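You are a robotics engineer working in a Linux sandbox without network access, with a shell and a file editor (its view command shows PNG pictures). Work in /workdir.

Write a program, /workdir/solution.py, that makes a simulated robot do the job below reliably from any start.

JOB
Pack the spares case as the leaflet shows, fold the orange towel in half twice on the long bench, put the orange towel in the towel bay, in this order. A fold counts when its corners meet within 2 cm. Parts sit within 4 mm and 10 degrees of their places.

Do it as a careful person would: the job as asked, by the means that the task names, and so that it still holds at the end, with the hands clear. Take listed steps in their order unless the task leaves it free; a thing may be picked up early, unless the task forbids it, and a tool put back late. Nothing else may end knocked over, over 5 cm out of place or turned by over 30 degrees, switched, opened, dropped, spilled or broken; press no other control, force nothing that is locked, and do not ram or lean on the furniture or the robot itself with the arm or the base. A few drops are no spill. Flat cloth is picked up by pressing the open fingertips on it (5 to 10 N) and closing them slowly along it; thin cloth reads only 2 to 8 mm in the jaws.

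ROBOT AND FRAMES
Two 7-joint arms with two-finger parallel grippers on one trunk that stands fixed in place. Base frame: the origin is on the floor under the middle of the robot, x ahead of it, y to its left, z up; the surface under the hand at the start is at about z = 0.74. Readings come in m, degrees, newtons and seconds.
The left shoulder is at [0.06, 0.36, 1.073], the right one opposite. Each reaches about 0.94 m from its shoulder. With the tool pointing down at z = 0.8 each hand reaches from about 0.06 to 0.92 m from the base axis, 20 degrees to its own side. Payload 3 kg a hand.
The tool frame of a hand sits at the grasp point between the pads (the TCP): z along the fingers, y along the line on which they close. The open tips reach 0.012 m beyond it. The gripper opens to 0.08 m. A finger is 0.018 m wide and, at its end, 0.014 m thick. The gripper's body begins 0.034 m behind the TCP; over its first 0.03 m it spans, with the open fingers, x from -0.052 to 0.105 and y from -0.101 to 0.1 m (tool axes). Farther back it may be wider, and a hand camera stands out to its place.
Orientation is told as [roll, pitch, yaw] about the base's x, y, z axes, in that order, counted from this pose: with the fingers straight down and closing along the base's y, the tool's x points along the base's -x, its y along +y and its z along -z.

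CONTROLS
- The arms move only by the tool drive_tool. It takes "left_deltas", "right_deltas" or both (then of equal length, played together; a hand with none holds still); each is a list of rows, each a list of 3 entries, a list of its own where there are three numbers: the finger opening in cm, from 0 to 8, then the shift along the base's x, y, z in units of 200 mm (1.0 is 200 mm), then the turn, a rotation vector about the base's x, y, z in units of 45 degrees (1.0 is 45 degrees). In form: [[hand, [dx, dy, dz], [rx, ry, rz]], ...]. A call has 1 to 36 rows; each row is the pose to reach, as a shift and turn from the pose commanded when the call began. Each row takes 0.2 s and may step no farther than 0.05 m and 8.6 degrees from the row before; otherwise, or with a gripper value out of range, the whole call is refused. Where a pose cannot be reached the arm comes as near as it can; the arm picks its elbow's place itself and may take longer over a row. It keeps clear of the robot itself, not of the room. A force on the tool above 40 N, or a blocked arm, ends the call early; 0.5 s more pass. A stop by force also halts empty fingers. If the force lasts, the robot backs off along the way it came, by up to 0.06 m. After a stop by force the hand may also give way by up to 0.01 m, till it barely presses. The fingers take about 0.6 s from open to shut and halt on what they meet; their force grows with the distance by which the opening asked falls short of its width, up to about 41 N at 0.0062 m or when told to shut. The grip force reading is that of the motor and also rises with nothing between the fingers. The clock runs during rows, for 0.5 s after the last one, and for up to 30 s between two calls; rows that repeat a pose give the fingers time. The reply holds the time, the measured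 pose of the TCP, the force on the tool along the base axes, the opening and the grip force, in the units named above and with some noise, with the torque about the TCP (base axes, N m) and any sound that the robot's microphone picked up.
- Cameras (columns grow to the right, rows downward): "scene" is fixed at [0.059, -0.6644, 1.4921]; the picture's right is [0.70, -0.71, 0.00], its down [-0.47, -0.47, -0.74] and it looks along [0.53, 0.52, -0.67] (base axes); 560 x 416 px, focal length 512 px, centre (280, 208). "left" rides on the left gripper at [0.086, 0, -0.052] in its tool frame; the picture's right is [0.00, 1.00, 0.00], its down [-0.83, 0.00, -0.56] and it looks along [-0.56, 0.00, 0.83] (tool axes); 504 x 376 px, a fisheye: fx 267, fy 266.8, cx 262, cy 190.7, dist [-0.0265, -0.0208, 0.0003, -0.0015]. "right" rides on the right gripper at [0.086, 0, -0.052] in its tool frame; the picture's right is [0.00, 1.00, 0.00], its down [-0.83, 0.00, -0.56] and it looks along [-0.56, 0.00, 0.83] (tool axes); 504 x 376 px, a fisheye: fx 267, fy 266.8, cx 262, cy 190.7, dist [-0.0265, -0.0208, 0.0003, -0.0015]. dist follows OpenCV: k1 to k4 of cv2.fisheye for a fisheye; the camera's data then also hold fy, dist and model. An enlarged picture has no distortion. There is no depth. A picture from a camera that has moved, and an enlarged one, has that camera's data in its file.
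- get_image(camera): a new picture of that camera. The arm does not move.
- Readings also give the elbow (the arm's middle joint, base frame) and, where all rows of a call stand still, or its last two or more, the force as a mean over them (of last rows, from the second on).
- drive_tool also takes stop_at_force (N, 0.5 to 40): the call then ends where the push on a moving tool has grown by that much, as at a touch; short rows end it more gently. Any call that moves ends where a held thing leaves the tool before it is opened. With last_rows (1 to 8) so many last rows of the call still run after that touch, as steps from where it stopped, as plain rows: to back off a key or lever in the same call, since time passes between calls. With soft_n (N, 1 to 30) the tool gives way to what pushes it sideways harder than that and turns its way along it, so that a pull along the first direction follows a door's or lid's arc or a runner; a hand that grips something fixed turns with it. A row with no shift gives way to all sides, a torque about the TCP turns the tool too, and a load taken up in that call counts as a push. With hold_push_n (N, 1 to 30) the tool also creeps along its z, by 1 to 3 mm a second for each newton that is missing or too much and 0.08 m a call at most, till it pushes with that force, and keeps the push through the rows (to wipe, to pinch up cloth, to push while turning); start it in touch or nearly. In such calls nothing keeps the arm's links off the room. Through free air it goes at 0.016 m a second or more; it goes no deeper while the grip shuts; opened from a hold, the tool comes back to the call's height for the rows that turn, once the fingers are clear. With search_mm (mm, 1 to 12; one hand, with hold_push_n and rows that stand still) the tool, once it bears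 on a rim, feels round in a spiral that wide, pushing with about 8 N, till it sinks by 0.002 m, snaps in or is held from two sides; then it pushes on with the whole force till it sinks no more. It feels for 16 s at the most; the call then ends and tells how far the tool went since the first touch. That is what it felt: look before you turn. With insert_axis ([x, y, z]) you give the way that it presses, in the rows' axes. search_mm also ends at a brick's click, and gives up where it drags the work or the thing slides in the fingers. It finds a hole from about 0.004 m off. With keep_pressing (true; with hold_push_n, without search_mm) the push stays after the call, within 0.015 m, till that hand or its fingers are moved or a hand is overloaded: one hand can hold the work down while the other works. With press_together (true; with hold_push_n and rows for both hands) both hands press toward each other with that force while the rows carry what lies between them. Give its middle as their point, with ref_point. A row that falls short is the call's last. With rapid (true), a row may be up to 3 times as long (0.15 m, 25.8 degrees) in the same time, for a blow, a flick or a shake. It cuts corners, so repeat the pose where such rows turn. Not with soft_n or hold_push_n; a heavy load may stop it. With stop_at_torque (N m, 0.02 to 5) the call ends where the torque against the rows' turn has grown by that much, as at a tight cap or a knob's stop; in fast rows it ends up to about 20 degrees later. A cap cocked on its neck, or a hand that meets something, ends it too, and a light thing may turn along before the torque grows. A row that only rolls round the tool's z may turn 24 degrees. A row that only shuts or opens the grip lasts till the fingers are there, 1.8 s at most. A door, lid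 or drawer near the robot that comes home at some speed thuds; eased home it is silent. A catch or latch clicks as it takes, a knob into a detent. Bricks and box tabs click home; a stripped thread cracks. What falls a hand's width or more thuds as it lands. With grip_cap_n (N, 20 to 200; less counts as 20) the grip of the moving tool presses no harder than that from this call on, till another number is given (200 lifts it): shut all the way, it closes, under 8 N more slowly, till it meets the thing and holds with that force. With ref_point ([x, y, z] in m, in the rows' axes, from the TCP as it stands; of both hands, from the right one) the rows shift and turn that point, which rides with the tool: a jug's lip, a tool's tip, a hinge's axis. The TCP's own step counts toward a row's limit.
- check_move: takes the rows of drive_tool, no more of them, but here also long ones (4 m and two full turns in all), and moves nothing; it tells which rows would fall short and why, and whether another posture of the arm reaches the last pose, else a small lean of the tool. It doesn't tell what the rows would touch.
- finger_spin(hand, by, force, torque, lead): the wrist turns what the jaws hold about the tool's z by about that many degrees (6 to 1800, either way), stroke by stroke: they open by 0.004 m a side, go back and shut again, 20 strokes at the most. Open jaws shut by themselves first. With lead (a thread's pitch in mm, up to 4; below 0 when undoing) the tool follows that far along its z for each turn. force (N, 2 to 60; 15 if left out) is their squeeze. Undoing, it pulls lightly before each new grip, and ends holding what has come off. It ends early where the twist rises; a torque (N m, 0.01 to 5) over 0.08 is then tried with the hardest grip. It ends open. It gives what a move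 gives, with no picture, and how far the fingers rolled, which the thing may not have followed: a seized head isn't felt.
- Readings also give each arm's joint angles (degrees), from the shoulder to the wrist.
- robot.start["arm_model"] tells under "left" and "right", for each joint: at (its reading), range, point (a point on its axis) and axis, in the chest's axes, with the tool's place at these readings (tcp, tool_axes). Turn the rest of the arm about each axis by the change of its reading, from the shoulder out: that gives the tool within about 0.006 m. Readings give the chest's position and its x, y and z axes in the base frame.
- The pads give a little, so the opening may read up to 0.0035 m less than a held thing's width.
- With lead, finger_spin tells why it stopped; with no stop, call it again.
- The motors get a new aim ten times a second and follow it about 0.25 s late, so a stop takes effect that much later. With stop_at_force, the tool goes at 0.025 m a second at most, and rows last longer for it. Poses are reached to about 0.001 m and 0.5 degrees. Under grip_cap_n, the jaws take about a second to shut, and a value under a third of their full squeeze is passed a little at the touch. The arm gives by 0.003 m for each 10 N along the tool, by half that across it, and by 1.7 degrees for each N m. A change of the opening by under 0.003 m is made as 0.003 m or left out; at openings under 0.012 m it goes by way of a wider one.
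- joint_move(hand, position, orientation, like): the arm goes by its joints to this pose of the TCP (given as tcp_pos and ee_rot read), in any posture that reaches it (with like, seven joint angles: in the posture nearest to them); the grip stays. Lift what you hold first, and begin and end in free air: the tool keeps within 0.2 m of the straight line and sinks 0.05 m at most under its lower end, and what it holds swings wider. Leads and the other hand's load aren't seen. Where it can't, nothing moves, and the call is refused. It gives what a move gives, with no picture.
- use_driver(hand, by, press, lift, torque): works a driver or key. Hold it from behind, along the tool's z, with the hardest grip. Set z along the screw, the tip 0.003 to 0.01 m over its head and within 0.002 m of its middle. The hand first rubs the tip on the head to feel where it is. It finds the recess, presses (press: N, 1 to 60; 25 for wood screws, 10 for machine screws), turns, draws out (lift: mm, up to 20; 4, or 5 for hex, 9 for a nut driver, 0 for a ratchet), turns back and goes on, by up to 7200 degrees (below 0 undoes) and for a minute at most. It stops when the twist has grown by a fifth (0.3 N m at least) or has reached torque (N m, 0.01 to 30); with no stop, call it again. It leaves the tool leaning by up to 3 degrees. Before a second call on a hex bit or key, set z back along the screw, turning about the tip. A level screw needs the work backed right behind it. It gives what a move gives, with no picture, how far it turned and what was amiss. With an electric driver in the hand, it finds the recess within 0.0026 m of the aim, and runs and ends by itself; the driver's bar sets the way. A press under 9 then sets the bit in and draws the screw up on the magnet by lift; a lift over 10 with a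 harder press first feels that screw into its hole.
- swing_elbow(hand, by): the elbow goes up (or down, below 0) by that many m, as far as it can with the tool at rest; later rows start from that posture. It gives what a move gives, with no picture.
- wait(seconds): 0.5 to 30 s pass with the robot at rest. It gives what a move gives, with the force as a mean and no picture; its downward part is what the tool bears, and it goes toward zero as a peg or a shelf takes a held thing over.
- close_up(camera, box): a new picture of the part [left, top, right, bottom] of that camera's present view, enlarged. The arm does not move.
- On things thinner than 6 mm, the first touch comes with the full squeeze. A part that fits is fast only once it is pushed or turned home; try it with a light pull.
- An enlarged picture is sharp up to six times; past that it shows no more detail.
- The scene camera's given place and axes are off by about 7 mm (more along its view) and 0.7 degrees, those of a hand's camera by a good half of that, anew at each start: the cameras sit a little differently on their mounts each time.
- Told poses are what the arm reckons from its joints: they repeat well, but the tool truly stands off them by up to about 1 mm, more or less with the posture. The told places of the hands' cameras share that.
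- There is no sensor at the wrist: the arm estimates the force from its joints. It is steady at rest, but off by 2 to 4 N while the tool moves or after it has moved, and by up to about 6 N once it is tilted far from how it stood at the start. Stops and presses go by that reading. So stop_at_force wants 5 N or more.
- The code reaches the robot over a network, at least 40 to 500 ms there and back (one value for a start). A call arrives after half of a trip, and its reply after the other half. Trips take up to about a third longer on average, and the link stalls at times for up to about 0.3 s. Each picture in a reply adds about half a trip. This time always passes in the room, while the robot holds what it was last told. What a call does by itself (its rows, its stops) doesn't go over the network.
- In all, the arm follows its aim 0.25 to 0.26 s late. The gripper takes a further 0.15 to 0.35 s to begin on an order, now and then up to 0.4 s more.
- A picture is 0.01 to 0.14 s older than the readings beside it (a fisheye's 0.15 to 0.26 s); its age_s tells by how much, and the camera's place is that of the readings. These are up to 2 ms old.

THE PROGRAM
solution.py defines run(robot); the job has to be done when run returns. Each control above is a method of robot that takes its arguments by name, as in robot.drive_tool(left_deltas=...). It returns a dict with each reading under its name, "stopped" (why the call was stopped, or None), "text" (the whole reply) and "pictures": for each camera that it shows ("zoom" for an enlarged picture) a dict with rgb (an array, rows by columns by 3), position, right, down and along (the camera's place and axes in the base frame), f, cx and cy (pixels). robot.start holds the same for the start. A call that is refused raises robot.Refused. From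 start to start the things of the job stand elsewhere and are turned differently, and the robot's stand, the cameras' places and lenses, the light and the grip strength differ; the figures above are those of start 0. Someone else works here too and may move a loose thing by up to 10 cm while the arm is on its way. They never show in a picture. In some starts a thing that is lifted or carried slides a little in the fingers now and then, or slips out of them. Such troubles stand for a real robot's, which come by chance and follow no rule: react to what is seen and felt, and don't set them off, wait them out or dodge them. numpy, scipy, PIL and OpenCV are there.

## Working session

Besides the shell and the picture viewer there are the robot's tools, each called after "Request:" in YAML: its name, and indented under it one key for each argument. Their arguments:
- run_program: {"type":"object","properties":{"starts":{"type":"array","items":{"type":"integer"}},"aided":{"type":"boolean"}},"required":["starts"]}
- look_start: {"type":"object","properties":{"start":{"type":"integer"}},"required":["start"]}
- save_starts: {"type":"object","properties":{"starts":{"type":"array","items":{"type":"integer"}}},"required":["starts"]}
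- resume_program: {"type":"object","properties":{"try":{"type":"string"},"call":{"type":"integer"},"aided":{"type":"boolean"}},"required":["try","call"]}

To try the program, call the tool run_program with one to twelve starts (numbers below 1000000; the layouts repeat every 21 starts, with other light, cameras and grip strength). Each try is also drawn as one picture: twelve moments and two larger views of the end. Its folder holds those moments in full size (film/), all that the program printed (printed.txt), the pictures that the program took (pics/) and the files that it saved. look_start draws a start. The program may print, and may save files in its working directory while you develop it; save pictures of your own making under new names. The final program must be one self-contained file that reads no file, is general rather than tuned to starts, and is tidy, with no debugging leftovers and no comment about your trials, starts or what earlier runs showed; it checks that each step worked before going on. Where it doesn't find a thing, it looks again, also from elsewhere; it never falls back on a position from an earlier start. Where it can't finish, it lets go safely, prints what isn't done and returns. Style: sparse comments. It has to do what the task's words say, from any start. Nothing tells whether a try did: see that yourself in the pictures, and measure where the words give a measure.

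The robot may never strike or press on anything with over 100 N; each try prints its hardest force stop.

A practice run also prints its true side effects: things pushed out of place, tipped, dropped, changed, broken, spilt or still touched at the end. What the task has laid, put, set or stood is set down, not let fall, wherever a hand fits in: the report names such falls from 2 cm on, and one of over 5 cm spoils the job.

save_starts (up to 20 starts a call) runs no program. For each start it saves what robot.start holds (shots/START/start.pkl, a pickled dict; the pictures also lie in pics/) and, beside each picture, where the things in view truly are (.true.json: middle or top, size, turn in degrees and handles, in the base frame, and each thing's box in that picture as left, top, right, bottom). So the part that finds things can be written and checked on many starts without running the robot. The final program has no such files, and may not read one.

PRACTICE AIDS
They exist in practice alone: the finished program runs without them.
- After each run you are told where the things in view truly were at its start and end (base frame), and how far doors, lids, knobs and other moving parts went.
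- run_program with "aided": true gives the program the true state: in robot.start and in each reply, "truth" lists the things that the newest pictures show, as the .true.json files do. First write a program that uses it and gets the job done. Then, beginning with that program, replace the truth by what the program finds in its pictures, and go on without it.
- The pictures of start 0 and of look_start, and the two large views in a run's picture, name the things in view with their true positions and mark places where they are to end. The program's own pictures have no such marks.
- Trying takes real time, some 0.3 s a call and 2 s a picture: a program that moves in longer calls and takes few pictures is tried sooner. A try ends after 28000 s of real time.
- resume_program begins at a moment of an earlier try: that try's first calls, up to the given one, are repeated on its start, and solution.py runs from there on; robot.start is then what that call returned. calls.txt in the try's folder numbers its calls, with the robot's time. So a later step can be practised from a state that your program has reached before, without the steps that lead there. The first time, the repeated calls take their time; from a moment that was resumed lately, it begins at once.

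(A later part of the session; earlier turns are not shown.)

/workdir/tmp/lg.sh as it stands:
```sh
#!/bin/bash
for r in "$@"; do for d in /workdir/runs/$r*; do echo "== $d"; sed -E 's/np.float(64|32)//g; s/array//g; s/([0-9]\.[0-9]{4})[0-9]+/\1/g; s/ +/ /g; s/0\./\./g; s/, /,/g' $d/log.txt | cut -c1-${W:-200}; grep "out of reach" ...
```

```bash
cd /workdir; cat src/40_finding.py src/12_colours.py
```

```text
# ---------------------------------------------------------------- finding the parts

def weigh(view, site):
    """Give a view its evidence: for each pixel and material, from -1 (bare background) to 1 (that material)."""
    tone, floor = view.tone(), view.on_plane(BENCH)
    bench = site.bench.distance(floor) < -0.003
    top = site.board.distance(view.on_plane(BOARD_TOP))
    board = top < 0.001
    case = view.cover(site.case.border(BENCH, 0.05), site.case.border(RIM + 0.003, 0.05))
    leaflet = view.cover(*[site.leaflet_hull()] if site.leaflet else [])
    bare = bench & ~(case | leaflet | view.hidden)
    samples = (tone - board[..., None] * np.float32([-0.23, 0.27, 0.33]))[::4, ::4][bare[::4, ::4]]
    wood = site.wood[view.hand]
    samples = samples[norm(samples[:, :2] - wood[:2]) < 0.12]
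    if len(samples) > 1000:
        wood = np.median(samples, axis=0)
    odds, light = classify(tone, wood), tone[..., 2] - float(wood[2])
    scale = view.focal[0] / norm(floor[view.shape[0] // 2, view.shape[1] // 2] - view.eye)
    rough = ramp(np.sqrt(blur((light - blur(light, 0.002 * scale)) ** 2, 0.0012 * scale)), 0.03, 0.07)
    orange = odds["orange"] + odds["towel"]
    labels, _ = ndimage.label(orange > 0.5)
    towel = (labels > 0) & (np.bincount(labels.ravel())[labels] > 0.002 * scale ** 2)
    grey, dark = odds["grey"] + odds["brown"] * ramp(-light, 0.6, 1.0), ramp(-light, 0.3, 0.6)
    odds.update(orange=orange, black=grey * dark, white=grey * ramp(light, -0.45, -0.1), steel=grey * np.where(top > 0.005, 1, rough * (top < -0.005)))
    plain = grey * (1 - rough) * ramp(light, -0.35, 0)
    background = np.select(
        [towel, case, board, bench],
        [orange, odds["yellow"] + 0.7 * odds["brass"] + odds["black"], plain, odds["wood"] + 0.5 * plain],
        odds["wood"] + odds["brown"] + odds["grey"])
    evidence = np.dstack([odds[name] - background if name != "hole" else 0 * light for name in MATERIALS])
    view.evidence = np.pad(np.float32(evidence * ~(leaflet | view.hidden)[..., None])[1:-1, 1:-1], ((1, 1), (1, 1), (0, 0)))
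    view.scale = scale
    trace_edges(view, scale)


def trace_edges(view, scale):
    """Give a view its edges, as vectors at twice their angle."""
    soft = blur(view.colour(), max(0.0004 * scale, 0.6))
    dy, dx = np.gradient(soft, axis=(0, 1)) / (0.12 + soft.mean(-1, keepdims=True))
    doubled = np.dstack([(dx ** 2 - dy ** 2).sum(-1), (2 * dx * dy).sum(-1)])
    view.edges = np.float32(doubled / (norm(doubled)[..., None] + min(0.03, 75 / scale) ** 2) * ~view.hidden[..., None])


def match(shape, centres, postures, views):
    """How well the colours bear out the shape, for each of its postures (rows) at each of their centres."""
    score, middle, weights = 0, centres.reshape(-1, 3).mean(0), 1e-6
    for view in views:
        if view.sees(view.project(middle[None]))[0]:
            areas = np.maximum(unit(view.eye - middle) @ postures @ shape.normals.T, 0)
            front = np.argsort(-areas, axis=1)[:, :len(shape.dots) // 2]
            dots = view.project(middle + np.einsum("nij,nkj->nki", postures, shape.dots[front]))
            shifts = view.project(centres) - view.project(middle)
            u, v = (np.int32(np.clip(dots[:, None, :, k] + shifts[..., k, None] + 0.5, 0, view.shape[1 - k] - 1))
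                    for k in (0, 1))
            evidence = view.evidence[v, u, shape.kinds[front][:, None]]
            score += np.einsum("nck,nk->nc", evidence, np.take_along_axis(areas, front, 1)) * view.scale
            weights += view.scale
    return score / weights / (norm(shape.normals).sum() / 4) + np.zeros(centres.shape[:2])


def contour(part, views, shifts=np.zeros((1, 3))):
    """How well the pictures' edges run along the part's outline, from -1 to 1, for some shifts of the part."""
    score, count = np.zeros(len(shifts)), 30
    for view in views:
        points, tangents = part.outline(view.eye)
        pixels = view.project(part.world(points))
        seen = view.sees(pixels)
        if seen.any():
            x, y = unit(view.project(part.world(points + 1e-4 * tangents)) - pixels)[seen].T
            moved = pixels[seen] + (view.project(part.centre + shifts) - view.project(part.centre))[:, None]
            score += (view.sample(view.edges, moved) * np.c_[y ** 2 - x ** 2, -2 * x * y]).sum((1, 2))
            count += seen.sum()
    return score / count


class Rest:
    """One way for a shape to rest: how likely it is, the height under it, its postures and what else must hold."""

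    def __init__(self, odds, level, postures, rule=lambda part: [], give=0.0012, sunk=0.0):
        self.odds, self.level, self.postures = odds, level, np.array(postures)
        self.rule, self.give, self.sunk = rule, give, sunk

    def prior(self, part):
        return np.r_[(part.bottom() - self.level) / self.give, self.rule(part)]


def rests(shape, spot, site):
    standing = [spin(yaw) for yaw in ([0] if shape.round else range(0, 180, 15))]
    inverted = [R @ lean(180) for R in standing]
    lying = [[spin(yaw) @ lean(90) @ spin(90) for yaw in range(first, first + 180, 15)] for first in (0, 180)]
    edge, seat, found = site.board.distance(spot), site.seat(shape), []

    def plumb(part):
        astray = site.board.distance(part.centre) * (1 if part.bottom() > BENCH + 0.004 else -1)
        return np.r_[part.axis[:2] / 0.01, max(astray, 0) / 0.002]

    def propped(part):
        foot = part.world(-shape.height / 2 * UP)
        return [np.cross(out, part.axis)[2] / 0.1,
                (at(foot - site.board.distance(foot) * out, BOARD_TOP) - foot) @ part.axis / 0.001]

    def seated(part):
        return np.r_[part.axis[:2] / 0.01, (part.centre - seat.centre)[:2] / 0.002]

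    if norm((spot - seat.centre)[:2]) < shape.radius + 0.01:
        found.append(Rest(0.05, FLOOR, [seat.axes], seated, sunk=FOAM + 0.001))
    for level in [BENCH] * int(edge > -0.02 and site.case.distance(spot) > -0.005) + [BOARD_TOP] * int(edge < 0.02):
        aside = 0.1 * (level > BENCH)
        found += [Rest(0, level, standing, plumb), Rest(-0.1 - aside, level, inverted, plumb)]
        found += [Rest(-0.05 - aside, level, half, lambda part: [part.axis[2] / 0.15]) for half in lying]
    if abs(edge) < 0.035 and shape.r[:3].max() > 0.012:
        out = unit([site.board.distance(spot + step) - edge for step in np.eye(3) * 1e-3])
        found.append(Rest(-0.06, BENCH, [turn(np.radians(18) * np.cross(UP, out)) @ R for R in standing], propped))
    if site.case.distance(spot) < 0.01 or norm(site.towel - spot).min(initial=1) < 0.05:
        leaning = [turn(np.radians(30) * bearing(yaw)) @ R for yaw in range(0, 360, 45) for R in standing[::2]]
        foam = site.case.distance(spot) < 0 and site.case.local(spot)[1] < -0.01
        found += [Rest(-0.15, level, postures, give=0.008, sunk=FOAM * foam) for level in (FLOOR, FOAM, RIM + 0.005)
                  for postures in (standing + leaning, inverted, *lying)]
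    return found


def clues(shape, site, views, middle, reach, count):
    """Places where the views agree on the shape's telling colour."""
    steps = np.arange(-reach, reach, 0.004)
    grid = np.stack(np.meshgrid(middle[0] + steps, middle[1] + steps, BENCH + np.arange(0.008, 0.075, 0.011)), -1)
    total, sights = 0, 0
    for view in views:
        pixels = view.project(grid)
        image = blur(view.evidence[..., MATERIALS.index(shape.key)].clip(0, 1), 0.004 * view.scale)
        total += view.sample(image, pixels.reshape(len(steps), -1, 2)).reshape(grid.shape[:3])
        sights += view.sees(pixels.reshape(len(steps), -1, 2)).reshape(grid.shape[:3])
    mean = total / np.maximum(sights, min(len(views), 2.5)) * (site.bench.distance(grid) < 0.03)
    peaks = (mean == ndimage.maximum_filter(mean, (9, 9, 13))) & (mean > max(0.12, 0.3 * mean.max()))
    return grid[peaks][np.argsort(-mean[peaks])[:count]]


def guess(shape, clue, rest, views):
    """The pose at rest that has the shape's telling colour near a clue and matches best."""
    key = shape.dots[shape.kinds == MATERIALS.index(shape.key)].mean(0)
    heights = np.array([shape.depth(axes) for axes in rest.postures])
    centres = (clue - rest.postures @ key) * [1, 1, 0] + (rest.level + heights)[:, None] * UP
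    for reach, count in ((max(0.012, 0.35 * shape.height), 7), (0.004, 5)):
        options = centres[:, None] + offsets(reach, count)
        score = match(shape, options, rest.postures, views)
        centres = options[np.arange(len(options)), score.argmax(1)]
    best = score.max(1).argmax()
    part = Part(shape, centres[best], rest.postures[best], rest.sunk)
    shifts = offsets(0.024, 41) if shape.key == "steel" else offsets(0.005, 11)
    score = contour(part, views, shifts) + 0.4 * match(shape, part.centre + shifts[None], part.axes[None], views)[0]
    return score.max() + rest.odds, part.moved(np.r_[shifts[score.argmax()], 0, 0, 0])


def settle(part, rest, views, reaches):
    part = snap_part(Part(part.shape, part.centre, part.axes, rest.sunk), views, reaches, rest.prior)
    if part.shape.key == "blue" and part.tilt() > 100:
        part.axes, part.axis = part.axes @ lean(180), -part.axis
    part.rest, part.match = rest, match(part.shape, part.centre[None, None], part.axes[None], views)[0, 0]
    part.contour = contour(part, views)[0]
    part.score = part.contour + 0.4 * part.match + rest.odds - 0.01 * norm(rest.prior(part)) ** 2
    return part


def believable(part):
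    return part.score - part.rest.odds > (0.3 if part.shape.key == "steel" else 0.5)


def find_part(shape, site, views, middle, reach):
    """The best pose of a shape near a point, or None."""
    many = 3 if shape.key == "steel" else 1
    options = [(*guess(shape, clue, rest, views), rest) for clue in clues(shape, site, views, middle, reach, 4 * many)
               for rest in rests(shape, clue, site)]
    options.sort(key=lambda option: -option[0])
    parts = [settle(part, rest, views, [0.004, 0.002, 0.0015])
             for score, part, rest in options[:5] if score > options[0][0] - 0.3]
    return max(filter(believable, parts), key=lambda part: part.score, default=None)


def confirm(part, site, views):
    """The part fitted anew about where it should be, or None if it is not there."""
    def unlike(rest):
        return abs(angle(rest.postures[0][:, 2], UP) - part.tilt()) / 8 + norm(rest.prior(part))

    found = settle(part, min(rests(part.shape, part.centre, site), key=unlike), views, [0.004, 0.002, 0.0015, 0.001])
    return found if believable(found) else None


def fit_held(part, view):
    """Fit a part between the jaws, where it may have slid or swung; None if it is not there."""
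    p, R = view.tool
    trace_edges(view, view.focal[0] / norm(part.centre - view.eye))
    level = np.cross(R[:, 1], UP)
    shifts = np.array([x * level - z * UP for x in np.arange(-0.006, 0.0061, 0.001) for z in np.arange(-0.004, 0.02, 0.0008)])
    options = []
    for degrees in range(-40, 41, 8):
        swung = part.carried((p, R), (p, turn(np.radians(degrees) * R[:, 1]) @ R))
        score = contour(swung, [view], shifts) - 0.003 * abs(degrees) - 5 * norm(shifts) - 25 * np.abs(shifts @ level)
        options.append((score.max(), swung.moved(np.r_[shifts[score.argmax()], 0, 0, 0])))

    def refine(start, give):
        def gripped(found):
            shift = found.world(part.local(p)) - p
            return np.r_[(found.centre - p) @ R[:, 1] / 0.0005, found.axis @ R[:, 1] / 0.015, shift @ level / 0.0004 / give ** 0.25,
                         shift[2] / 0.002 / give, (found.axis - part.axis) / 0.012 / give]

        found = snap_part(start, [view], [0.003, 0.002, 0.0015, 0.001, 0.0007], gripped)
        found.contour = contour(found, [view])[0]
        return found

    stayed = refine(part, 1)
    starts = [stayed] + [start for _, start in sorted(options, key=lambda option: -option[0])[:2]]
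    found = max((refine(start, 16) for start in starts), key=lambda found: found.contour)
    if norm(stayed.skin() - part.skin()).max() < 0.0025 and stayed.contour > found.contour - 0.12:
        found = stayed
    return found if found.contour > 0.25 else None


def hide_parts(view, parts, before=None):
    """Mark the pixels that parts cover, or only those of the parts nearer than some point."""
    for part in parts:
        if before is None or norm((part.centre - view.eye)[:2]) < norm((before - view.eye)[:2]):
            rings = part.shape.rings * 1.06
            view.hidden |= view.cover(*[part.world(rings[i:i + 2].reshape(-1, 3)) for i in range(len(rings) - 1)])


def explain(part, views):
    """Take the evidence that a found part accounts for away from the others."""
    for view in views:
        area = blur(view.cover(part.world(part.shape.rings.reshape(-1, 3))), 0.002 * view.scale) > 0.08
        view.evidence[area] = np.minimum(view.evidence[area], 0)
# ---------------------------------------------------------------- telling materials by their colour

# Log ratios of red and of blue to green, relative to grey, and log brightness, relative to the bench's wood.
COLOURS = {
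    "wood": (0.23, -0.27, 0.0), "grey": (0.0, 0.0, 0.0), "yellow": (0.26, -1.43, -0.2), "towel": (0.55, -0.5, -0.3),
    "brown": (0.25, -0.1, -1.3), "blue": (-0.43, 0.48, -0.3), "orange": (0.66, -0.78, -0.2),
    "green": (-0.73, -0.43, -0.45), "pink": (0.38, 0.07, -0.15), "red": (1.27, -0.11, -0.6),
    "teal": (-0.62, -0.03, -0.2), "brass": (0.22, -0.75, -0.45), "purple": (0.35, 0.64, -0.45),
}


def blur(image, sigma):
    return cv2.GaussianBlur(np.float32(image), (0, 0), sigma)


def ramp(x, low, high):
    return np.clip((x - low) / (high - low), 0, 1)


def wood_tone(tones):
    """The tone of the wood among samples of which it makes up a good part."""
    warm = tones[(tones[:, 0] > 0.05) & (tones[:, 0] - tones[:, 1] > 0.2) & (tones[:, 1] > -0.6)]
    if len(warm) < 0.02 * len(tones) + 10:
        raise Trouble("the bench is not in sight")
    return np.median(warm[warm[:, 0] <= np.percentile(warm[:, 0], 60)], axis=0)


def classify(tone, wood):
    """How likely each colour is at each pixel."""
    u, v, light = (tone[..., k] - float(wood[k] - COLOURS["wood"][k]) for k in range(3))
    odds = {}
    for name, (cu, cv, brightness) in COLOURS.items():
        depth = float(np.hypot(cu, cv))
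        cu, cv = (cu / depth, cv / depth) if depth else (1.0, 0.0)
        along, across = (0.09, 0.05) if name == "wood" else (0.06 + 0.24 * depth, 0.06 + 0.07 * depth)
        spread = 1.2 if name == "grey" else 0.5
        odds[name] = np.exp(-0.5 * (((u * cu + v * cv - depth) / along) ** 2 + ((v * cu - u * cv) / across) ** 2
                                    + ((light - brightness) / spread) ** 2).clip(0, 60)) / (along * across * spread)
    total = sum(odds.values()) + 0.02
    return {name: odd / total for name, odd in odds.items()}
```

```bash
cd /workdir; cat packlog.py lg.sh exp_p2.py devtail.py build.py
```

```text
def _tr(shape):
    t=[t for n,t in SPY[0].T.items() if n.endswith(shape.name)]
    return t[0] if t else None
def _d(part):
    if not part: return None
    t=_tr(part.shape); s='%s c%s tilt %.1f'%(part.shape.name,np.round(part.centre,4),part.tilt())
    if hasattr(part,'score'): s+=' sc %.2f con %.2f m %.2f odds %.2f'%(part.score,part.contour,part.match,part.rest.odds)
    s+=' sup %.2f'%part.support
    if t: s+=' | err %s ttilt %s'%(np.round((part.centre-t['centre'])*1000,1),t['tilt'])
    return s
def _wrap(owner,name,after,before=None):
    f=getattr(owner,name) if owner else globals()[name]
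    def g(*a,**k):
        if before: before(*a,**k)
        try: r=f(*a,**k)
        except Trouble as e:
            log('TROUBLE in',name,':',e); raise
        if after: after(r,*a,**k)
        return r
    setattr(owner,name,g) if owner else globals().__setitem__(name,g)
PARTS=open('parts.pkl','wb')
def _keep(kind,part,views):
    if part: pickle.dump((kind,part.shape.name,part.centre,part.axes,[v.n for v in views]),PARTS); PARTS.flush()
_wrap(None,'settle',lambda r,p,rest,views,reaches: (log('  confirm',_d(r)),_keep('confirm',r,views)) if len(reaches)==4 else None)
_wrap(None,'find_part',lambda r,sh,site,views,*a: (log('  find',sh.name,_d(r)),_keep('find',r,views)))
_wrap(None,'fit_held',lambda r,p,v: log('  held None') if not r else (log('  held',_d(r),'shift(tool)',np.round((r.centre-p.centre)@v.tool[1]*1000,1),'swing %.1f'%angle(r.axis,p.axis),'con %.2f'%getattr(r,'contour',-1)),_keep('held',r,[v])))
def _slab(r,slab,*a,**k):
    t=SPY[0].T.get('yellow spares case')
    if slab.half[0]==CASE_HALF[0]: log('  case sup %.2f'%r[1],'shift',np.round((r[0].world(FOAM_MIDDLE)-slab.world(FOAM_MIDDLE))[:2]*1000,1),'%.2f'%(r[0].yaw-slab.yaw),t and np.round((r[0].centre-t['centre'])[:2]*1000,1))
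_wrap(None,'snap_slab',_slab)
def _mv(m,site,terrain,part,*a):
    if not m: return log('PLAN none',_d(part))
    log('PLAN t=%.0f'%SPY[0].time,part.shape.name,m.hand,'cost %.2f'%m.cost,'hold',np.round(m.hold.p[0]*1000+[0,0,part.shape.height*500]),'pitch %.0f'%(angle(m.hold.R[0][:,2],-UP)*np.sign(m.hold.R[0][2,0])),'w %.1f'%(m.hold.width[0]*1000),'case' if m.goals.in_case else 'bench',np.round(m.pose[0],3),np.round(m.goal[0],3))
_wrap(None,'plan_move',_mv)
_wrap(Packer,'lower',lambda r,s,h,*a,**k: (r or s.rig.now['stopped']) and log('  lower left %.1f'%(r*1000),s.rig.now[h+'_wrist_force'],(s.rig.now['stopped'] or '')[:70]))
_wrap(Packer,'pick',lambda r,s,p,t,m: log('  picked' if r else '  not picked','%.1f'%(s.rig.opening(m.hand)*1000)))
_wrap(Packer,'place',lambda r,s,*a: log('  placed',_d(r)))
_wrap(Packer,'search',None,lambda s,sh: log('SEARCH',sh.name))
_wrap(Packer,'pack',lambda r,s,sh: log('PACKED' if r else 'FAILED',sh.name,'t=%.0f'%SPY[0].time))
def verdict():
    T=SPY[0].T; t=T.get('yellow spares case')
    if not t: return
    c=Slab(t['centre'],t['yaw'],CASE_HALF)
    for sh in SHAPES:
        p=_tr(sh)
        if p: log('END',sh.name,np.round((c.local(np.array(p['centre']))-at(sh.pocket,FLOOR+sh.height/2))*1000,1),p['tilt'],'' if sh.round else round(wrap(p['yaw']-t['yaw'])))
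#!/bin/bash
# compact log: lg.sh run [from] [to]
sed -e 's/c\[[^]]*\] //; s/ odds 0.00//; s/ sup [0-9.]* |/ |/; s/  */ /g; s/\[ /[/g; s/ \]/]/g' /workdir/runs/$1/log.txt | awk -v a=${2:-0} -v b=${3:-99999} '{n=substr($1,2)+0; if(n>=a&&n<=b) print}' | cut -c1-150
def run(robot):
    robot=spy(robot); rig=Rig(robot); calibrate(rig)
    site=find_site(overview(rig)); packer=Packer(rig,site); packer.survey()
    try:
        for sh in SHAPES:
            part=site.parts.get(sh)
            if part and part.tilt()>60 and sh.key in ('brass','purple'):
                for sign in (1,-1):
                    end=part.centre+sign*part.axis*sh.height/2; eye=end+.25*unit(sign*part.axis+1.1*UP)
                    hand=min(SIDE,key=lambda h: viewpoint(h,eye,end,0)[1]); rig.park(OTHER[hand]); rig.face(hand,eye,end)
                    v=rig.look(hand,part.centre,.04); _keep('end',part,[v]); log('END VIEW',sh.name,sign,hand)
            if not part or part.tilt()>60 or sh.key in ('pink','steel','purple'): packer.pack(sh)
        rig.park(*SIDE)
    finally:
        verdict(); log('real',time.time()-T0)
import pickle, time, sys
class Spy:
    """dev: logs calls, keeps truth, pickles views"""
    def __init__(s,r):
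        s.r=r; s.start=r.start; s.Refused=r.Refused; s.T={}; s.n=0; s.upd(r.start)
        if not all(h in (r.start.get('pictures') or {}) for h in SIDE):
            got=[s.upd(r.get_image(camera=h)) for h in SIDE]; s.n=3; s.start={**r.wait(seconds=.5),'pictures':{**got[0]['pictures'],**got[1]['pictures']}}
    def upd(s,r):
        s.time=r.get('time_s',getattr(s,'time',0))
        for t in r.get('truth') or []: s.T[t['name']]=t
        return r
    def __getattr__(s,name):
        def f(**kw):
            r=s.upd(getattr(s.r,name)(**kw)); s.n+=1
            if name=='drive_tool':
                o={k:v for k,v in kw.items() if 'deltas' not in k}
                print(s.n,r['time_s'],round(time.time()-T0),[(h[0],len(kw[h+'_deltas']),r[h+'_tcp_pos'],r[h+'_ee_rot'],r[h+'_wrist_force'],r[h+'_opening'],r[h+'_grip_force'],r[h+'_joint angles']) for h in SIDE if h+'_deltas' in kw],o,r['stopped'] or '',[l for l in r['text'].split('\n') if 'sound' in l or 'short' in l or 'heard' in l] or '',file=CALLS,flush=True)
            return r
        return f
CALLS=open('drive.txt','w'); LOG=open('log.txt','w'); VIEWS=open('views.pkl','wb'); SPY=[None]; T0=time.time()
def log(*a):
    with np.printoptions(precision=4 if "PREC" not in globals() else PREC,suppress=True,linewidth=200): print('[%d]'%SPY[0].n,*a,file=LOG,flush=True)
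def spy(robot):
    SPY[0]=Spy(robot); return SPY[0]
_look=Rig.look
def _look2(self,hand,centre=None,radius=None,*a,**k):
    v=_look(self,hand,centre,radius,*a,**k); d=dict(v.data); d['rgb']=cv2.imencode('.jpg',v.rgb,[1,97,cv2.IMWRITE_JPEG_SAMPLING_FACTOR,cv2.IMWRITE_JPEG_SAMPLING_FACTOR_444])[1]
    v.n=SPY[0].n
    pickle.dump(dict(n=v.n,data=d,hand=hand,tool=v.tool,opening=v.opening,mount=self.mount[hand].copy(),centre=centre,radius=radius,truth=dict(SPY[0].T),by=sys._getframe(1).f_code.co_name),VIEWS); VIEWS.flush()
    return v
Rig.look=_look2
import sys,glob
def build(tail=None,out='/workdir/solution.py'):
    s='\n\n'.join(open(f).read().strip('\n')+'\n' for f in sorted(glob.glob('/workdir/src/*.py')))
    open('/workdir/sol.py','w').write(s)
    if tail: s+='\n\n'+open('/workdir/devtail.py').read()+'\n\n'+open('/workdir/packlog.py').read()+'\n\n'+open(tail).read()
    open(out,'w').write(s)
if __name__=='__main__':
    if len(sys.argv)>1 and sys.argv[1]=='lib': build(None,'/dev/null')
    else: build(sys.argv[1] if len(sys.argv)>1 else None)
```

```bash
cd /workdir; ./lg.sh 056_start1 27 | head -150
```

```text
[33] case sup 0.64 shift [-0.7 -0.5] 0.78 [-1.8 1.8]
[33] PLAN t=50 seal pot left cost 0.19 hold [-4. 0. 20.] pitch -90 w 30.6 bench [0.565 0.021 0.76] [0.44 -0.02 0.759]
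[36] confirm seal pot tilt 92.1 sc 1.02 con 0.78 m 0.74 odds -0.05 | err [1.9 -1.8 0.1] ttilt 90
[38] picked 30.4
[42] held seal pot tilt 90.2 | err [1.1 -1.8 1.6] ttilt 89 shift(tool) [-0. 1. -1.8] swing 0.4 con 0.68
[42] TROUBLE in place : the part has slid too far in the fingers
[47] SEARCH seal pot
[53] find seal pot seal pot tilt 90.4 sc 1.03 con 0.82 m 0.68 odds -0.05 | err [0.7 -0.1 0.5] ttilt 90
[53] confirm grease pot tilt 0.2 sc 1.09 con 0.78 m 0.79 | err [0.9 0.1 0.3] ttilt 0
[53] confirm valve stopper tilt 77.1 sc 0.90 con 0.65 m 0.81 odds -0.05 | err [1. -0.1 0.4] ttilt 77
[53] confirm inflator nipple tilt 0.1 sc 0.55 con 0.39 m 0.41 | err [1.1 0.2 0.7] ttilt 0
[53] PLAN t=95 seal pot left cost 0.23 hold [-4. 0. 12.] pitch -90 w 30.6 bench [0.567 0.028 0.761] [0.441 -0.012 0.759]
[55] confirm seal pot tilt 92.4 sc 0.99 con 0.76 m 0.71 odds -0.05 | err [0.8 -1.5 -0.4] ttilt 90
[57] picked 30.1
[61] held seal pot tilt 88.3 | err [1. -1.8 0.9] ttilt 88 shift(tool) [0.3 0.7 -0.7] swing 2.0 con 0.67
[61] TROUBLE in place : the part has slid too far in the fingers
[67] SEARCH seal pot
[73] find seal pot seal pot tilt 90.7 sc 1.02 con 0.81 m 0.67 odds -0.05 | err [1. -0.2 1.3] ttilt 90
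[73] confirm grease pot tilt 0.3 sc 1.08 con 0.77 m 0.79 | err [0.9 0.1 0.7] ttilt 0
[73] confirm valve stopper tilt 74.8 sc 0.89 con 0.65 m 0.80 odds -0.05 | err [0.9 -0.3 0.7] ttilt 77
[73] confirm inflator nipple tilt 0.1 sc 0.55 con 0.38 m 0.43 | err [0.9 0.2 0.8] ttilt 0
[73] PLAN t=139 seal pot right cost 0.23 hold [4. 0. 20.] pitch 90 w 30.6 bench [0.567 0.02 0.76] [0.44 -0.02 0.759]
[76] confirm seal pot tilt 89.7 sc 1.04 con 0.75 m 0.86 odds -0.05 | err [1.5 -0.3 -0.3] ttilt 90
[78] picked 30.4
[82] held seal pot tilt 89.4 | err [0.3 -1.2 0.1] ttilt 90 shift(tool) [-0. -0.3 -1.1] swing 0.7 con 0.64
[82] TROUBLE in place : the part has slid too far in the fingers
[86] lower left 4.1 [-0.6, 0.7, -0.5] stopped in row 5 (right hand): the force on the tool changed by as muc
[88] SEARCH seal pot
[95] find seal pot seal pot tilt 90.4 sc 1.04 con 0.81 m 0.69 odds -0.05 | err [0.4 -0.3 0.8] ttilt 90
[95] confirm grease pot tilt 0.3 sc 1.09 con 0.77 m 0.81 | err [1.1 0.4 -0.] ttilt 0
[95] confirm valve stopper tilt 76.7 sc 0.90 con 0.65 m 0.80 odds -0.05 | err [0.9 -0. 0.3] ttilt 77
[95] confirm inflator nipple tilt 0.2 sc 0.53 con 0.38 m 0.39 | err [1. 0.4 0.6] ttilt 0
[95] PLAN t=192 seal pot left cost 0.23 hold [-4. 0. 30.] pitch -90 w 30.8 bench [0.569 0.011 0.76] [0.438 -0.03 0.759]
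[97] confirm seal pot tilt 92.0 sc 1.00 con 0.76 m 0.74 odds -0.05 | err [0.5 -1.7 0.2] ttilt 90
[99] picked 30.1
[103] held seal pot tilt 89.1 | err [1.4 -2. 0.5] ttilt 88 shift(tool) [0.1 1. -1.6] swing 0.7 con 0.70
[103] TROUBLE in place : the part has slid too far in the fingers
[108] SEARCH seal pot
[114] find seal pot seal pot tilt 90.3 sc 1.05 con 0.83 m 0.68 odds -0.05 | err [0.8 -0.2 1.2] ttilt 90
[114] confirm grease pot tilt 0.3 sc 1.08 con 0.76 m 0.81 | err [1. 0.1 0.2] ttilt 0
[114] confirm valve stopper tilt 77.0 sc 0.91 con 0.66 m 0.81 odds -0.05 | err [0.8 -0.1 0.5] ttilt 77
[114] confirm inflator nipple tilt 0.1 sc 0.55 con 0.40 m 0.39 | err [1. 0.1 0.7] ttilt 0
[114] PLAN t=235 seal pot right cost 0.26 hold [4. 0. 28.] pitch 90 w 30.8 bench [0.57 0.012 0.76] [0.444 -0.027 0.759]
[118] confirm seal pot tilt 89.4 sc 1.02 con 0.74 m 0.85 odds -0.05 | err [0.5 0.1 -0.7] ttilt 90
[120] picked 30.1
[121] TROUBLE in place : the part has slipped out
[123] SEARCH seal pot
[130] find seal pot seal pot tilt 90.2 sc 1.03 con 0.82 m 0.68 odds -0.05 | err [0.6 -0.7 0.7] ttilt 90
[130] confirm grease pot tilt 0.1 sc 1.09 con 0.77 m 0.80 | err [0.9 -0.1 0.3] ttilt 0
[130] confirm valve stopper tilt 77.0 sc 0.92 con 0.67 m 0.82 odds -0.05 | err [0.8 -0.3 0.4] ttilt 77
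[130] confirm inflator nipple tilt 0.2 sc 0.54 con 0.39 m 0.39 | err [0.9 -0.1 1.] ttilt 0
[130] PLAN t=274 seal pot left cost 0.20 hold [-4. 0. 18.] pitch -90 w 30.6 bench [0.574 0.021 0.761] [0.44 -0.018 0.759]
[132] confirm seal pot tilt 92.8 sc 1.02 con 0.78 m 0.73 odds -0.05 | err [1.3 -1.4 -0.1] ttilt 90
[134] picked 30.1
[138] held seal pot tilt 88.5 | err [0.9 -1.2 1.2] ttilt 87 shift(tool) [0.2 0.7 -0.9] swing 1.6 con 0.69
[138] TROUBLE in place : the part has slid too far in the fingers
[143] SEARCH seal pot
[149] find seal pot seal pot tilt 90.5 sc 1.03 con 0.81 m 0.68 odds -0.05 | err [0.8 -0.3 0.5] ttilt 90
[149] confirm grease pot tilt 0.2 sc 1.08 con 0.76 m 0.80 | err [0.9 0. 0.5] ttilt 0
[149] confirm valve stopper tilt 77.1 sc 0.92 con 0.66 m 0.81 odds -0.05 | err [1.1 -0.1 0.3] ttilt 77
[149] confirm inflator nipple tilt 0.1 sc 0.56 con 0.40 m 0.41 | err [1.1 0.2 1.1] ttilt 0
[149] PLAN t=316 seal pot left cost 0.23 hold [-4. 0. 10.] pitch -90 w 30.6 bench [0.575 0.029 0.761] [0.442 -0.01 0.759]
[151] confirm seal pot tilt 92.5 sc 1.00 con 0.77 m 0.70 odds -0.05 | err [1. -1.2 -0.5] ttilt 90
[153] picked 30.1
[157] held seal pot tilt 88.7 | err [1.5 -1.9 0.5] ttilt 88 shift(tool) [0.1 0.8 -1.] swing 1.6 con 0.68
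[157] TROUBLE in place : the part has slid too far in the fingers
[161] lower left 24.2 [-0.2, -0.4, 0.5] stopped in row 19 (left hand): the force on the tool changed by as muc
[163] SEARCH seal pot
[169] find seal pot seal pot tilt 90.5 sc 1.02 con 0.80 m 0.68 odds -0.05 | err [1.2 -0.3 1.1] ttilt 90
[169] confirm grease pot tilt 0.2 sc 1.07 con 0.76 m 0.80 | err [0.8 0.2 0.5] ttilt 0
[169] confirm valve stopper tilt 75.4 sc 0.89 con 0.65 m 0.80 odds -0.05 | err [0.7 -0.1 0.7] ttilt 77
[169] confirm inflator nipple tilt 0.1 sc 0.55 con 0.38 m 0.41 | err [0.9 0.2 1.] ttilt 0
[169] PLAN t=358 seal pot right cost 0.24 hold [4. 0. 16.] pitch 90 w 30.6 bench [0.574 0.026 0.76] [0.438 -0.017 0.759]
[172] confirm seal pot tilt 89.4 sc 1.04 con 0.75 m 0.86 odds -0.05 | err [0.8 -0.9 0.1] ttilt 90
[174] picked 30.1
[178] held seal pot tilt 89.0 | err [0.3 -1.6 0.7] ttilt 90 shift(tool) [-0.1 -0.4 -1.] swing 0.8 con 0.67
[178] TROUBLE in place : the part has slid too far in the fingers
[183] FAILED seal pot t=395
[183] PLAN t=395 mouthpiece right cost 0.11 hold [0. 0. 32.] pitch -12 w 16.4 case [0.555 0.218 0.78] [0.49 -0.397 0.777]
[185] confirm mouthpiece tilt 0.5 sc 0.99 con 0.60 m 0.99 | err [-0.3 -1.3 1.] ttilt 0
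[187] picked 15.7
[191] held None
[191] TROUBLE in place : the part does not show in the hand
[196] SEARCH mouthpiece
[203] find seal pot seal pot tilt 91.0 sc 0.87 con 0.75 m 0.42 odds -0.05 | err [0.8 -0.9 0.6] ttilt 90
[203] confirm grease pot tilt 0.3 sc 1.08 con 0.76 m 0.80 | err [0.7 -0.2 -0.1] ttilt 0
[203] find mouthpiece mouthpiece tilt 0.2 sc 1.02 con 0.60 m 1.05 | err [1.8 0. 1.] ttilt 0
[203] confirm marker beacon tilt 0.1 sc 0.95 con 0.76 m 0.49 | err [0.5 0.2 0.8] ttilt 0
[203] confirm valve insert tilt 88.6 sc 0.85 con 0.61 m 0.73 odds -0.05 | err [1.7 -0. 0.6] ttilt 90
[203] confirm torch battery tilt 0.2 sc 1.12 con 0.86 m 0.68 | err [1.2 -0.4 1.] ttilt 0
[203] confirm inflator nipple tilt 0.1 sc 0.69 con 0.51 m 0.46 | err [0.7 -0.1 0.6] ttilt 0
[203] PLAN t=442 mouthpiece right cost 0.14 hold [0. 0. 40.] pitch -12 w 16.4 case [0.556 0.219 0.788] [0.49 -0.397 0.785]
[207] confirm mouthpiece tilt 0.3 sc 1.03 con 0.64 m 1.00 | err [0.8 -2.5 0.5] ttilt 0
[209] TROUBLE in pick : the part is not gripped
[211] SEARCH mouthpiece
[218] confirm grease pot tilt 0.3 sc 1.07 con 0.76 m 0.80 | err [0.4 -0.2 0.1] ttilt 0
[218] find mouthpiece mouthpiece tilt 84.9 sc 0.93 con 0.68 m 1.02 odds -0.15 | err [0.2 0.1 0.5] ttilt 84
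[218] confirm marker beacon tilt 0.3 sc 0.94 con 0.75 m 0.50 | err [0.1 0.2 1.] ttilt 0
[218] confirm valve insert tilt 90.8 sc 0.84 con 0.60 m 0.74 odds -0.05 | err [1.3 -0.2 0.6] ttilt 90
[218] confirm torch battery tilt 0.1 sc 1.12 con 0.86 m 0.68 | err [0.7 -0.3 1.3] ttilt 0
[218] confirm inflator nipple tilt 0.2 sc 0.70 con 0.52 m 0.45 | err [0.3 -0.2 0.7] ttilt 0
[218] PLAN none mouthpiece tilt 84.9 sc 0.93 con 0.68 m 1.02 odds -0.15 | err [0.2 0.1 0.5] ttilt 84
[218] SEARCH mouthpiece
[224] confirm grease pot tilt 0.2 sc 1.07 con 0.75 m 0.81 | err [0.5 -0. 0.2] ttilt 0
[224] find mouthpiece mouthpiece tilt 85.6 sc 0.94 con 0.68 m 1.03 odds -0.15 | err [0.3 0.2 0.7] ttilt 84
[224] confirm marker beacon tilt 0.2 sc 0.89 con 0.70 m 0.51 | err [0.4 0.1 1.3] ttilt 0
[224] confirm valve insert tilt 90.7 sc 0.85 con 0.62 m 0.72 odds -0.05 | err [1.5 -0.3 0.8] ttilt 90
[224] confirm torch battery tilt 0.1 sc 1.14 con 0.87 m 0.71 | err [0.9 -0. 1.2] ttilt 0
[224] confirm inflator nipple tilt 0.1 sc 0.66 con 0.49 m 0.45 | err [0.5 -0. 0.6] ttilt 0
[224] PLAN none mouthpiece tilt 85.6 sc 0.94 con 0.68 m 1.03 odds -0.15 | err [0.3 0.2 0.7] ttilt 84
[224] SEARCH mouthpiece
[230] confirm grease pot tilt 0.2 sc 1.07 con 0.75 m 0.80 | err [0.5 -0. 0.3] ttilt 0
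[230] find mouthpiece mouthpiece tilt 85.0 sc 0.90 con 0.65 m 1.03 odds -0.15 | err [0.3 0.2 1.2] ttilt 84
[230] confirm marker beacon tilt 0.2 sc 0.90 con 0.71 m 0.50 | err [0.2 -0. 1.2] ttilt 0
[230] confirm valve insert tilt 91.0 sc 0.85 con 0.61 m 0.72 odds -0.05 | err [1.2 -0.4 1.2] ttilt 90
[230] confirm torch battery tilt 0.2 sc 1.14 con 0.87 m 0.70 | err [0.8 0. 1.3] ttilt 0
[230] confirm inflator nipple tilt 0.2 sc 0.67 con 0.49 m 0.43 | err [0.4 0.1 0.8] ttilt 0
[230] PLAN t=504 mouthpiece left cost 1.16 hold [-0. -8. 8.] pitch -90 w 30.0 bench [0.561 0.219 0.767] [0.418 -0.009 0.759]
[232] confirm mouthpiece tilt 86.7 sc 0.90 con 0.63 m 1.05 odds -0.15 | err [0.4 0.2 0.6] ttilt 84
[234] TROUBLE in pick : the part is not gripped
[236] SEARCH mouthpiece
[242] confirm grease pot tilt 0.3 sc 1.08 con 0.76 m 0.80 | err [1. -0.7 0.3] ttilt 0
[242] find mouthpiece mouthpiece tilt 85.7 sc 0.91 con 0.66 m 1.01 odds -0.15 | err [0.1 -0.2 1.] ttilt 84
[242] confirm marker beacon tilt 0.2 sc 0.93 con 0.74 m 0.49 | err [0.5 0. 1.1] ttilt 0
[242] confirm valve insert tilt 91.9 sc 0.83 con 0.60 m 0.73 odds -0.05 | err [1.4 -0.5 1.3] ttilt 90
[242] confirm torch battery tilt 0.1 sc 1.13 con 0.86 m 0.69 | err [1. -0.1 1.5] ttilt 0
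[242] confirm inflator nipple tilt 0.2 sc 0.70 con 0.52 m 0.45 | err [0.7 0.1 0.8] ttilt 0
[242] PLAN t=529 mouthpiece right cost 1.62 hold [0. 8. 8.] pitch 90 w 30.0 bench [0.561 0.219 0.767] [0.409 -0.02 0.759]
[245] confirm mouthpiece tilt 84.5 sc 0.91 con 0.57 m 1.26 odds -0.15 | err [-0.6 -0.6 -0.8] ttilt 84
[247] TROUBLE in pick : the part is not gripped
[249] SEARCH mouthpiece
[256] confirm grease pot tilt 0.3 sc 1.08 con 0.76 m 0.80 | err [0.1 -0.6 0.4] ttilt 0
[256] find mouthpiece mouthpiece tilt 85.5 sc 0.95 con 0.70 m 1.01 odds -0.15 | err [0.9 -0.3 0.6] ttilt 84
[256] confirm marker beacon tilt 0.4 sc 0.93 con 0.74 m 0.50 | err [0.3 0.4 1.1] ttilt 0
[256] confirm valve insert tilt 88.8 sc 0.86 con 0.62 m 0.73 odds -0.05 | err [1.4 -0.2 0.9] ttilt 90
[256] confirm torch battery tilt 0.2 sc 1.12 con 0.86 m 0.68 | err [0.6 -1.2 1.5] ttilt 0
[256] confirm inflator nipple tilt 0.1 sc 0.69 con 0.50 m 0.46 | err [0.3 -0. 0.7] ttilt 0
[256] PLAN none mouthpiece tilt 85.5 sc 0.95 con 0.70 m 1.01 odds -0.15 | err [0.9 -0.3 0.6] ttilt 84
[256] SEARCH mouthpiece
[262] confirm grease pot tilt 0.2 sc 1.07 con 0.75 m 0.80 | err [0.3 -0.6 0.4] ttilt 0
[262] find mouthpiece mouthpiece tilt 85.0 sc 0.86 con 0.61 m 1.03 odds -0.15 | err [1. -0.2 1.3] ttilt 84
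[262] confirm marker beacon tilt 0.4 sc 0.88 con 0.69 m 0.51 | err [0.7 -0.2 1.5] ttilt 0
[262] confirm valve insert tilt 87.9 sc 0.87 con 0.64 m 0.72 odds -0.05 | err [1.6 -0. 1.2] ttilt 90
[262] confirm torch battery tilt 0.1 sc 1.13 con 0.87 m 0.70 | err [1. -0.9 1.4] ttilt 0
[262] confirm inflator nipple tilt 0.3 sc 0.67 con 0.50 m 0.44 | err [0.6 0.2 0.7] ttilt 0
[262] PLAN t=578 mouthpiece left cost 1.67 hold [-0. -8. 8.] pitch -90 w 30.0 bench [0.564 0.218 0.767] [0.418 -0.009 0.759]
[264] confirm mouthpiece tilt 87.1 sc 0.90 con 0.63 m 1.06 odds -0.15 | err [1.5 0.1 1.] ttilt 84
[266] TROUBLE in pick : the part is not gripped
[268] FAILED mouthpiece t=592
[268] PLAN t=592 defog bottle left cost 0.21 hold [6. 0. 34.] pitch 90 w 27.6 bench [0.751 0.107 0.761] [0.42 -0.02 0.76]
```

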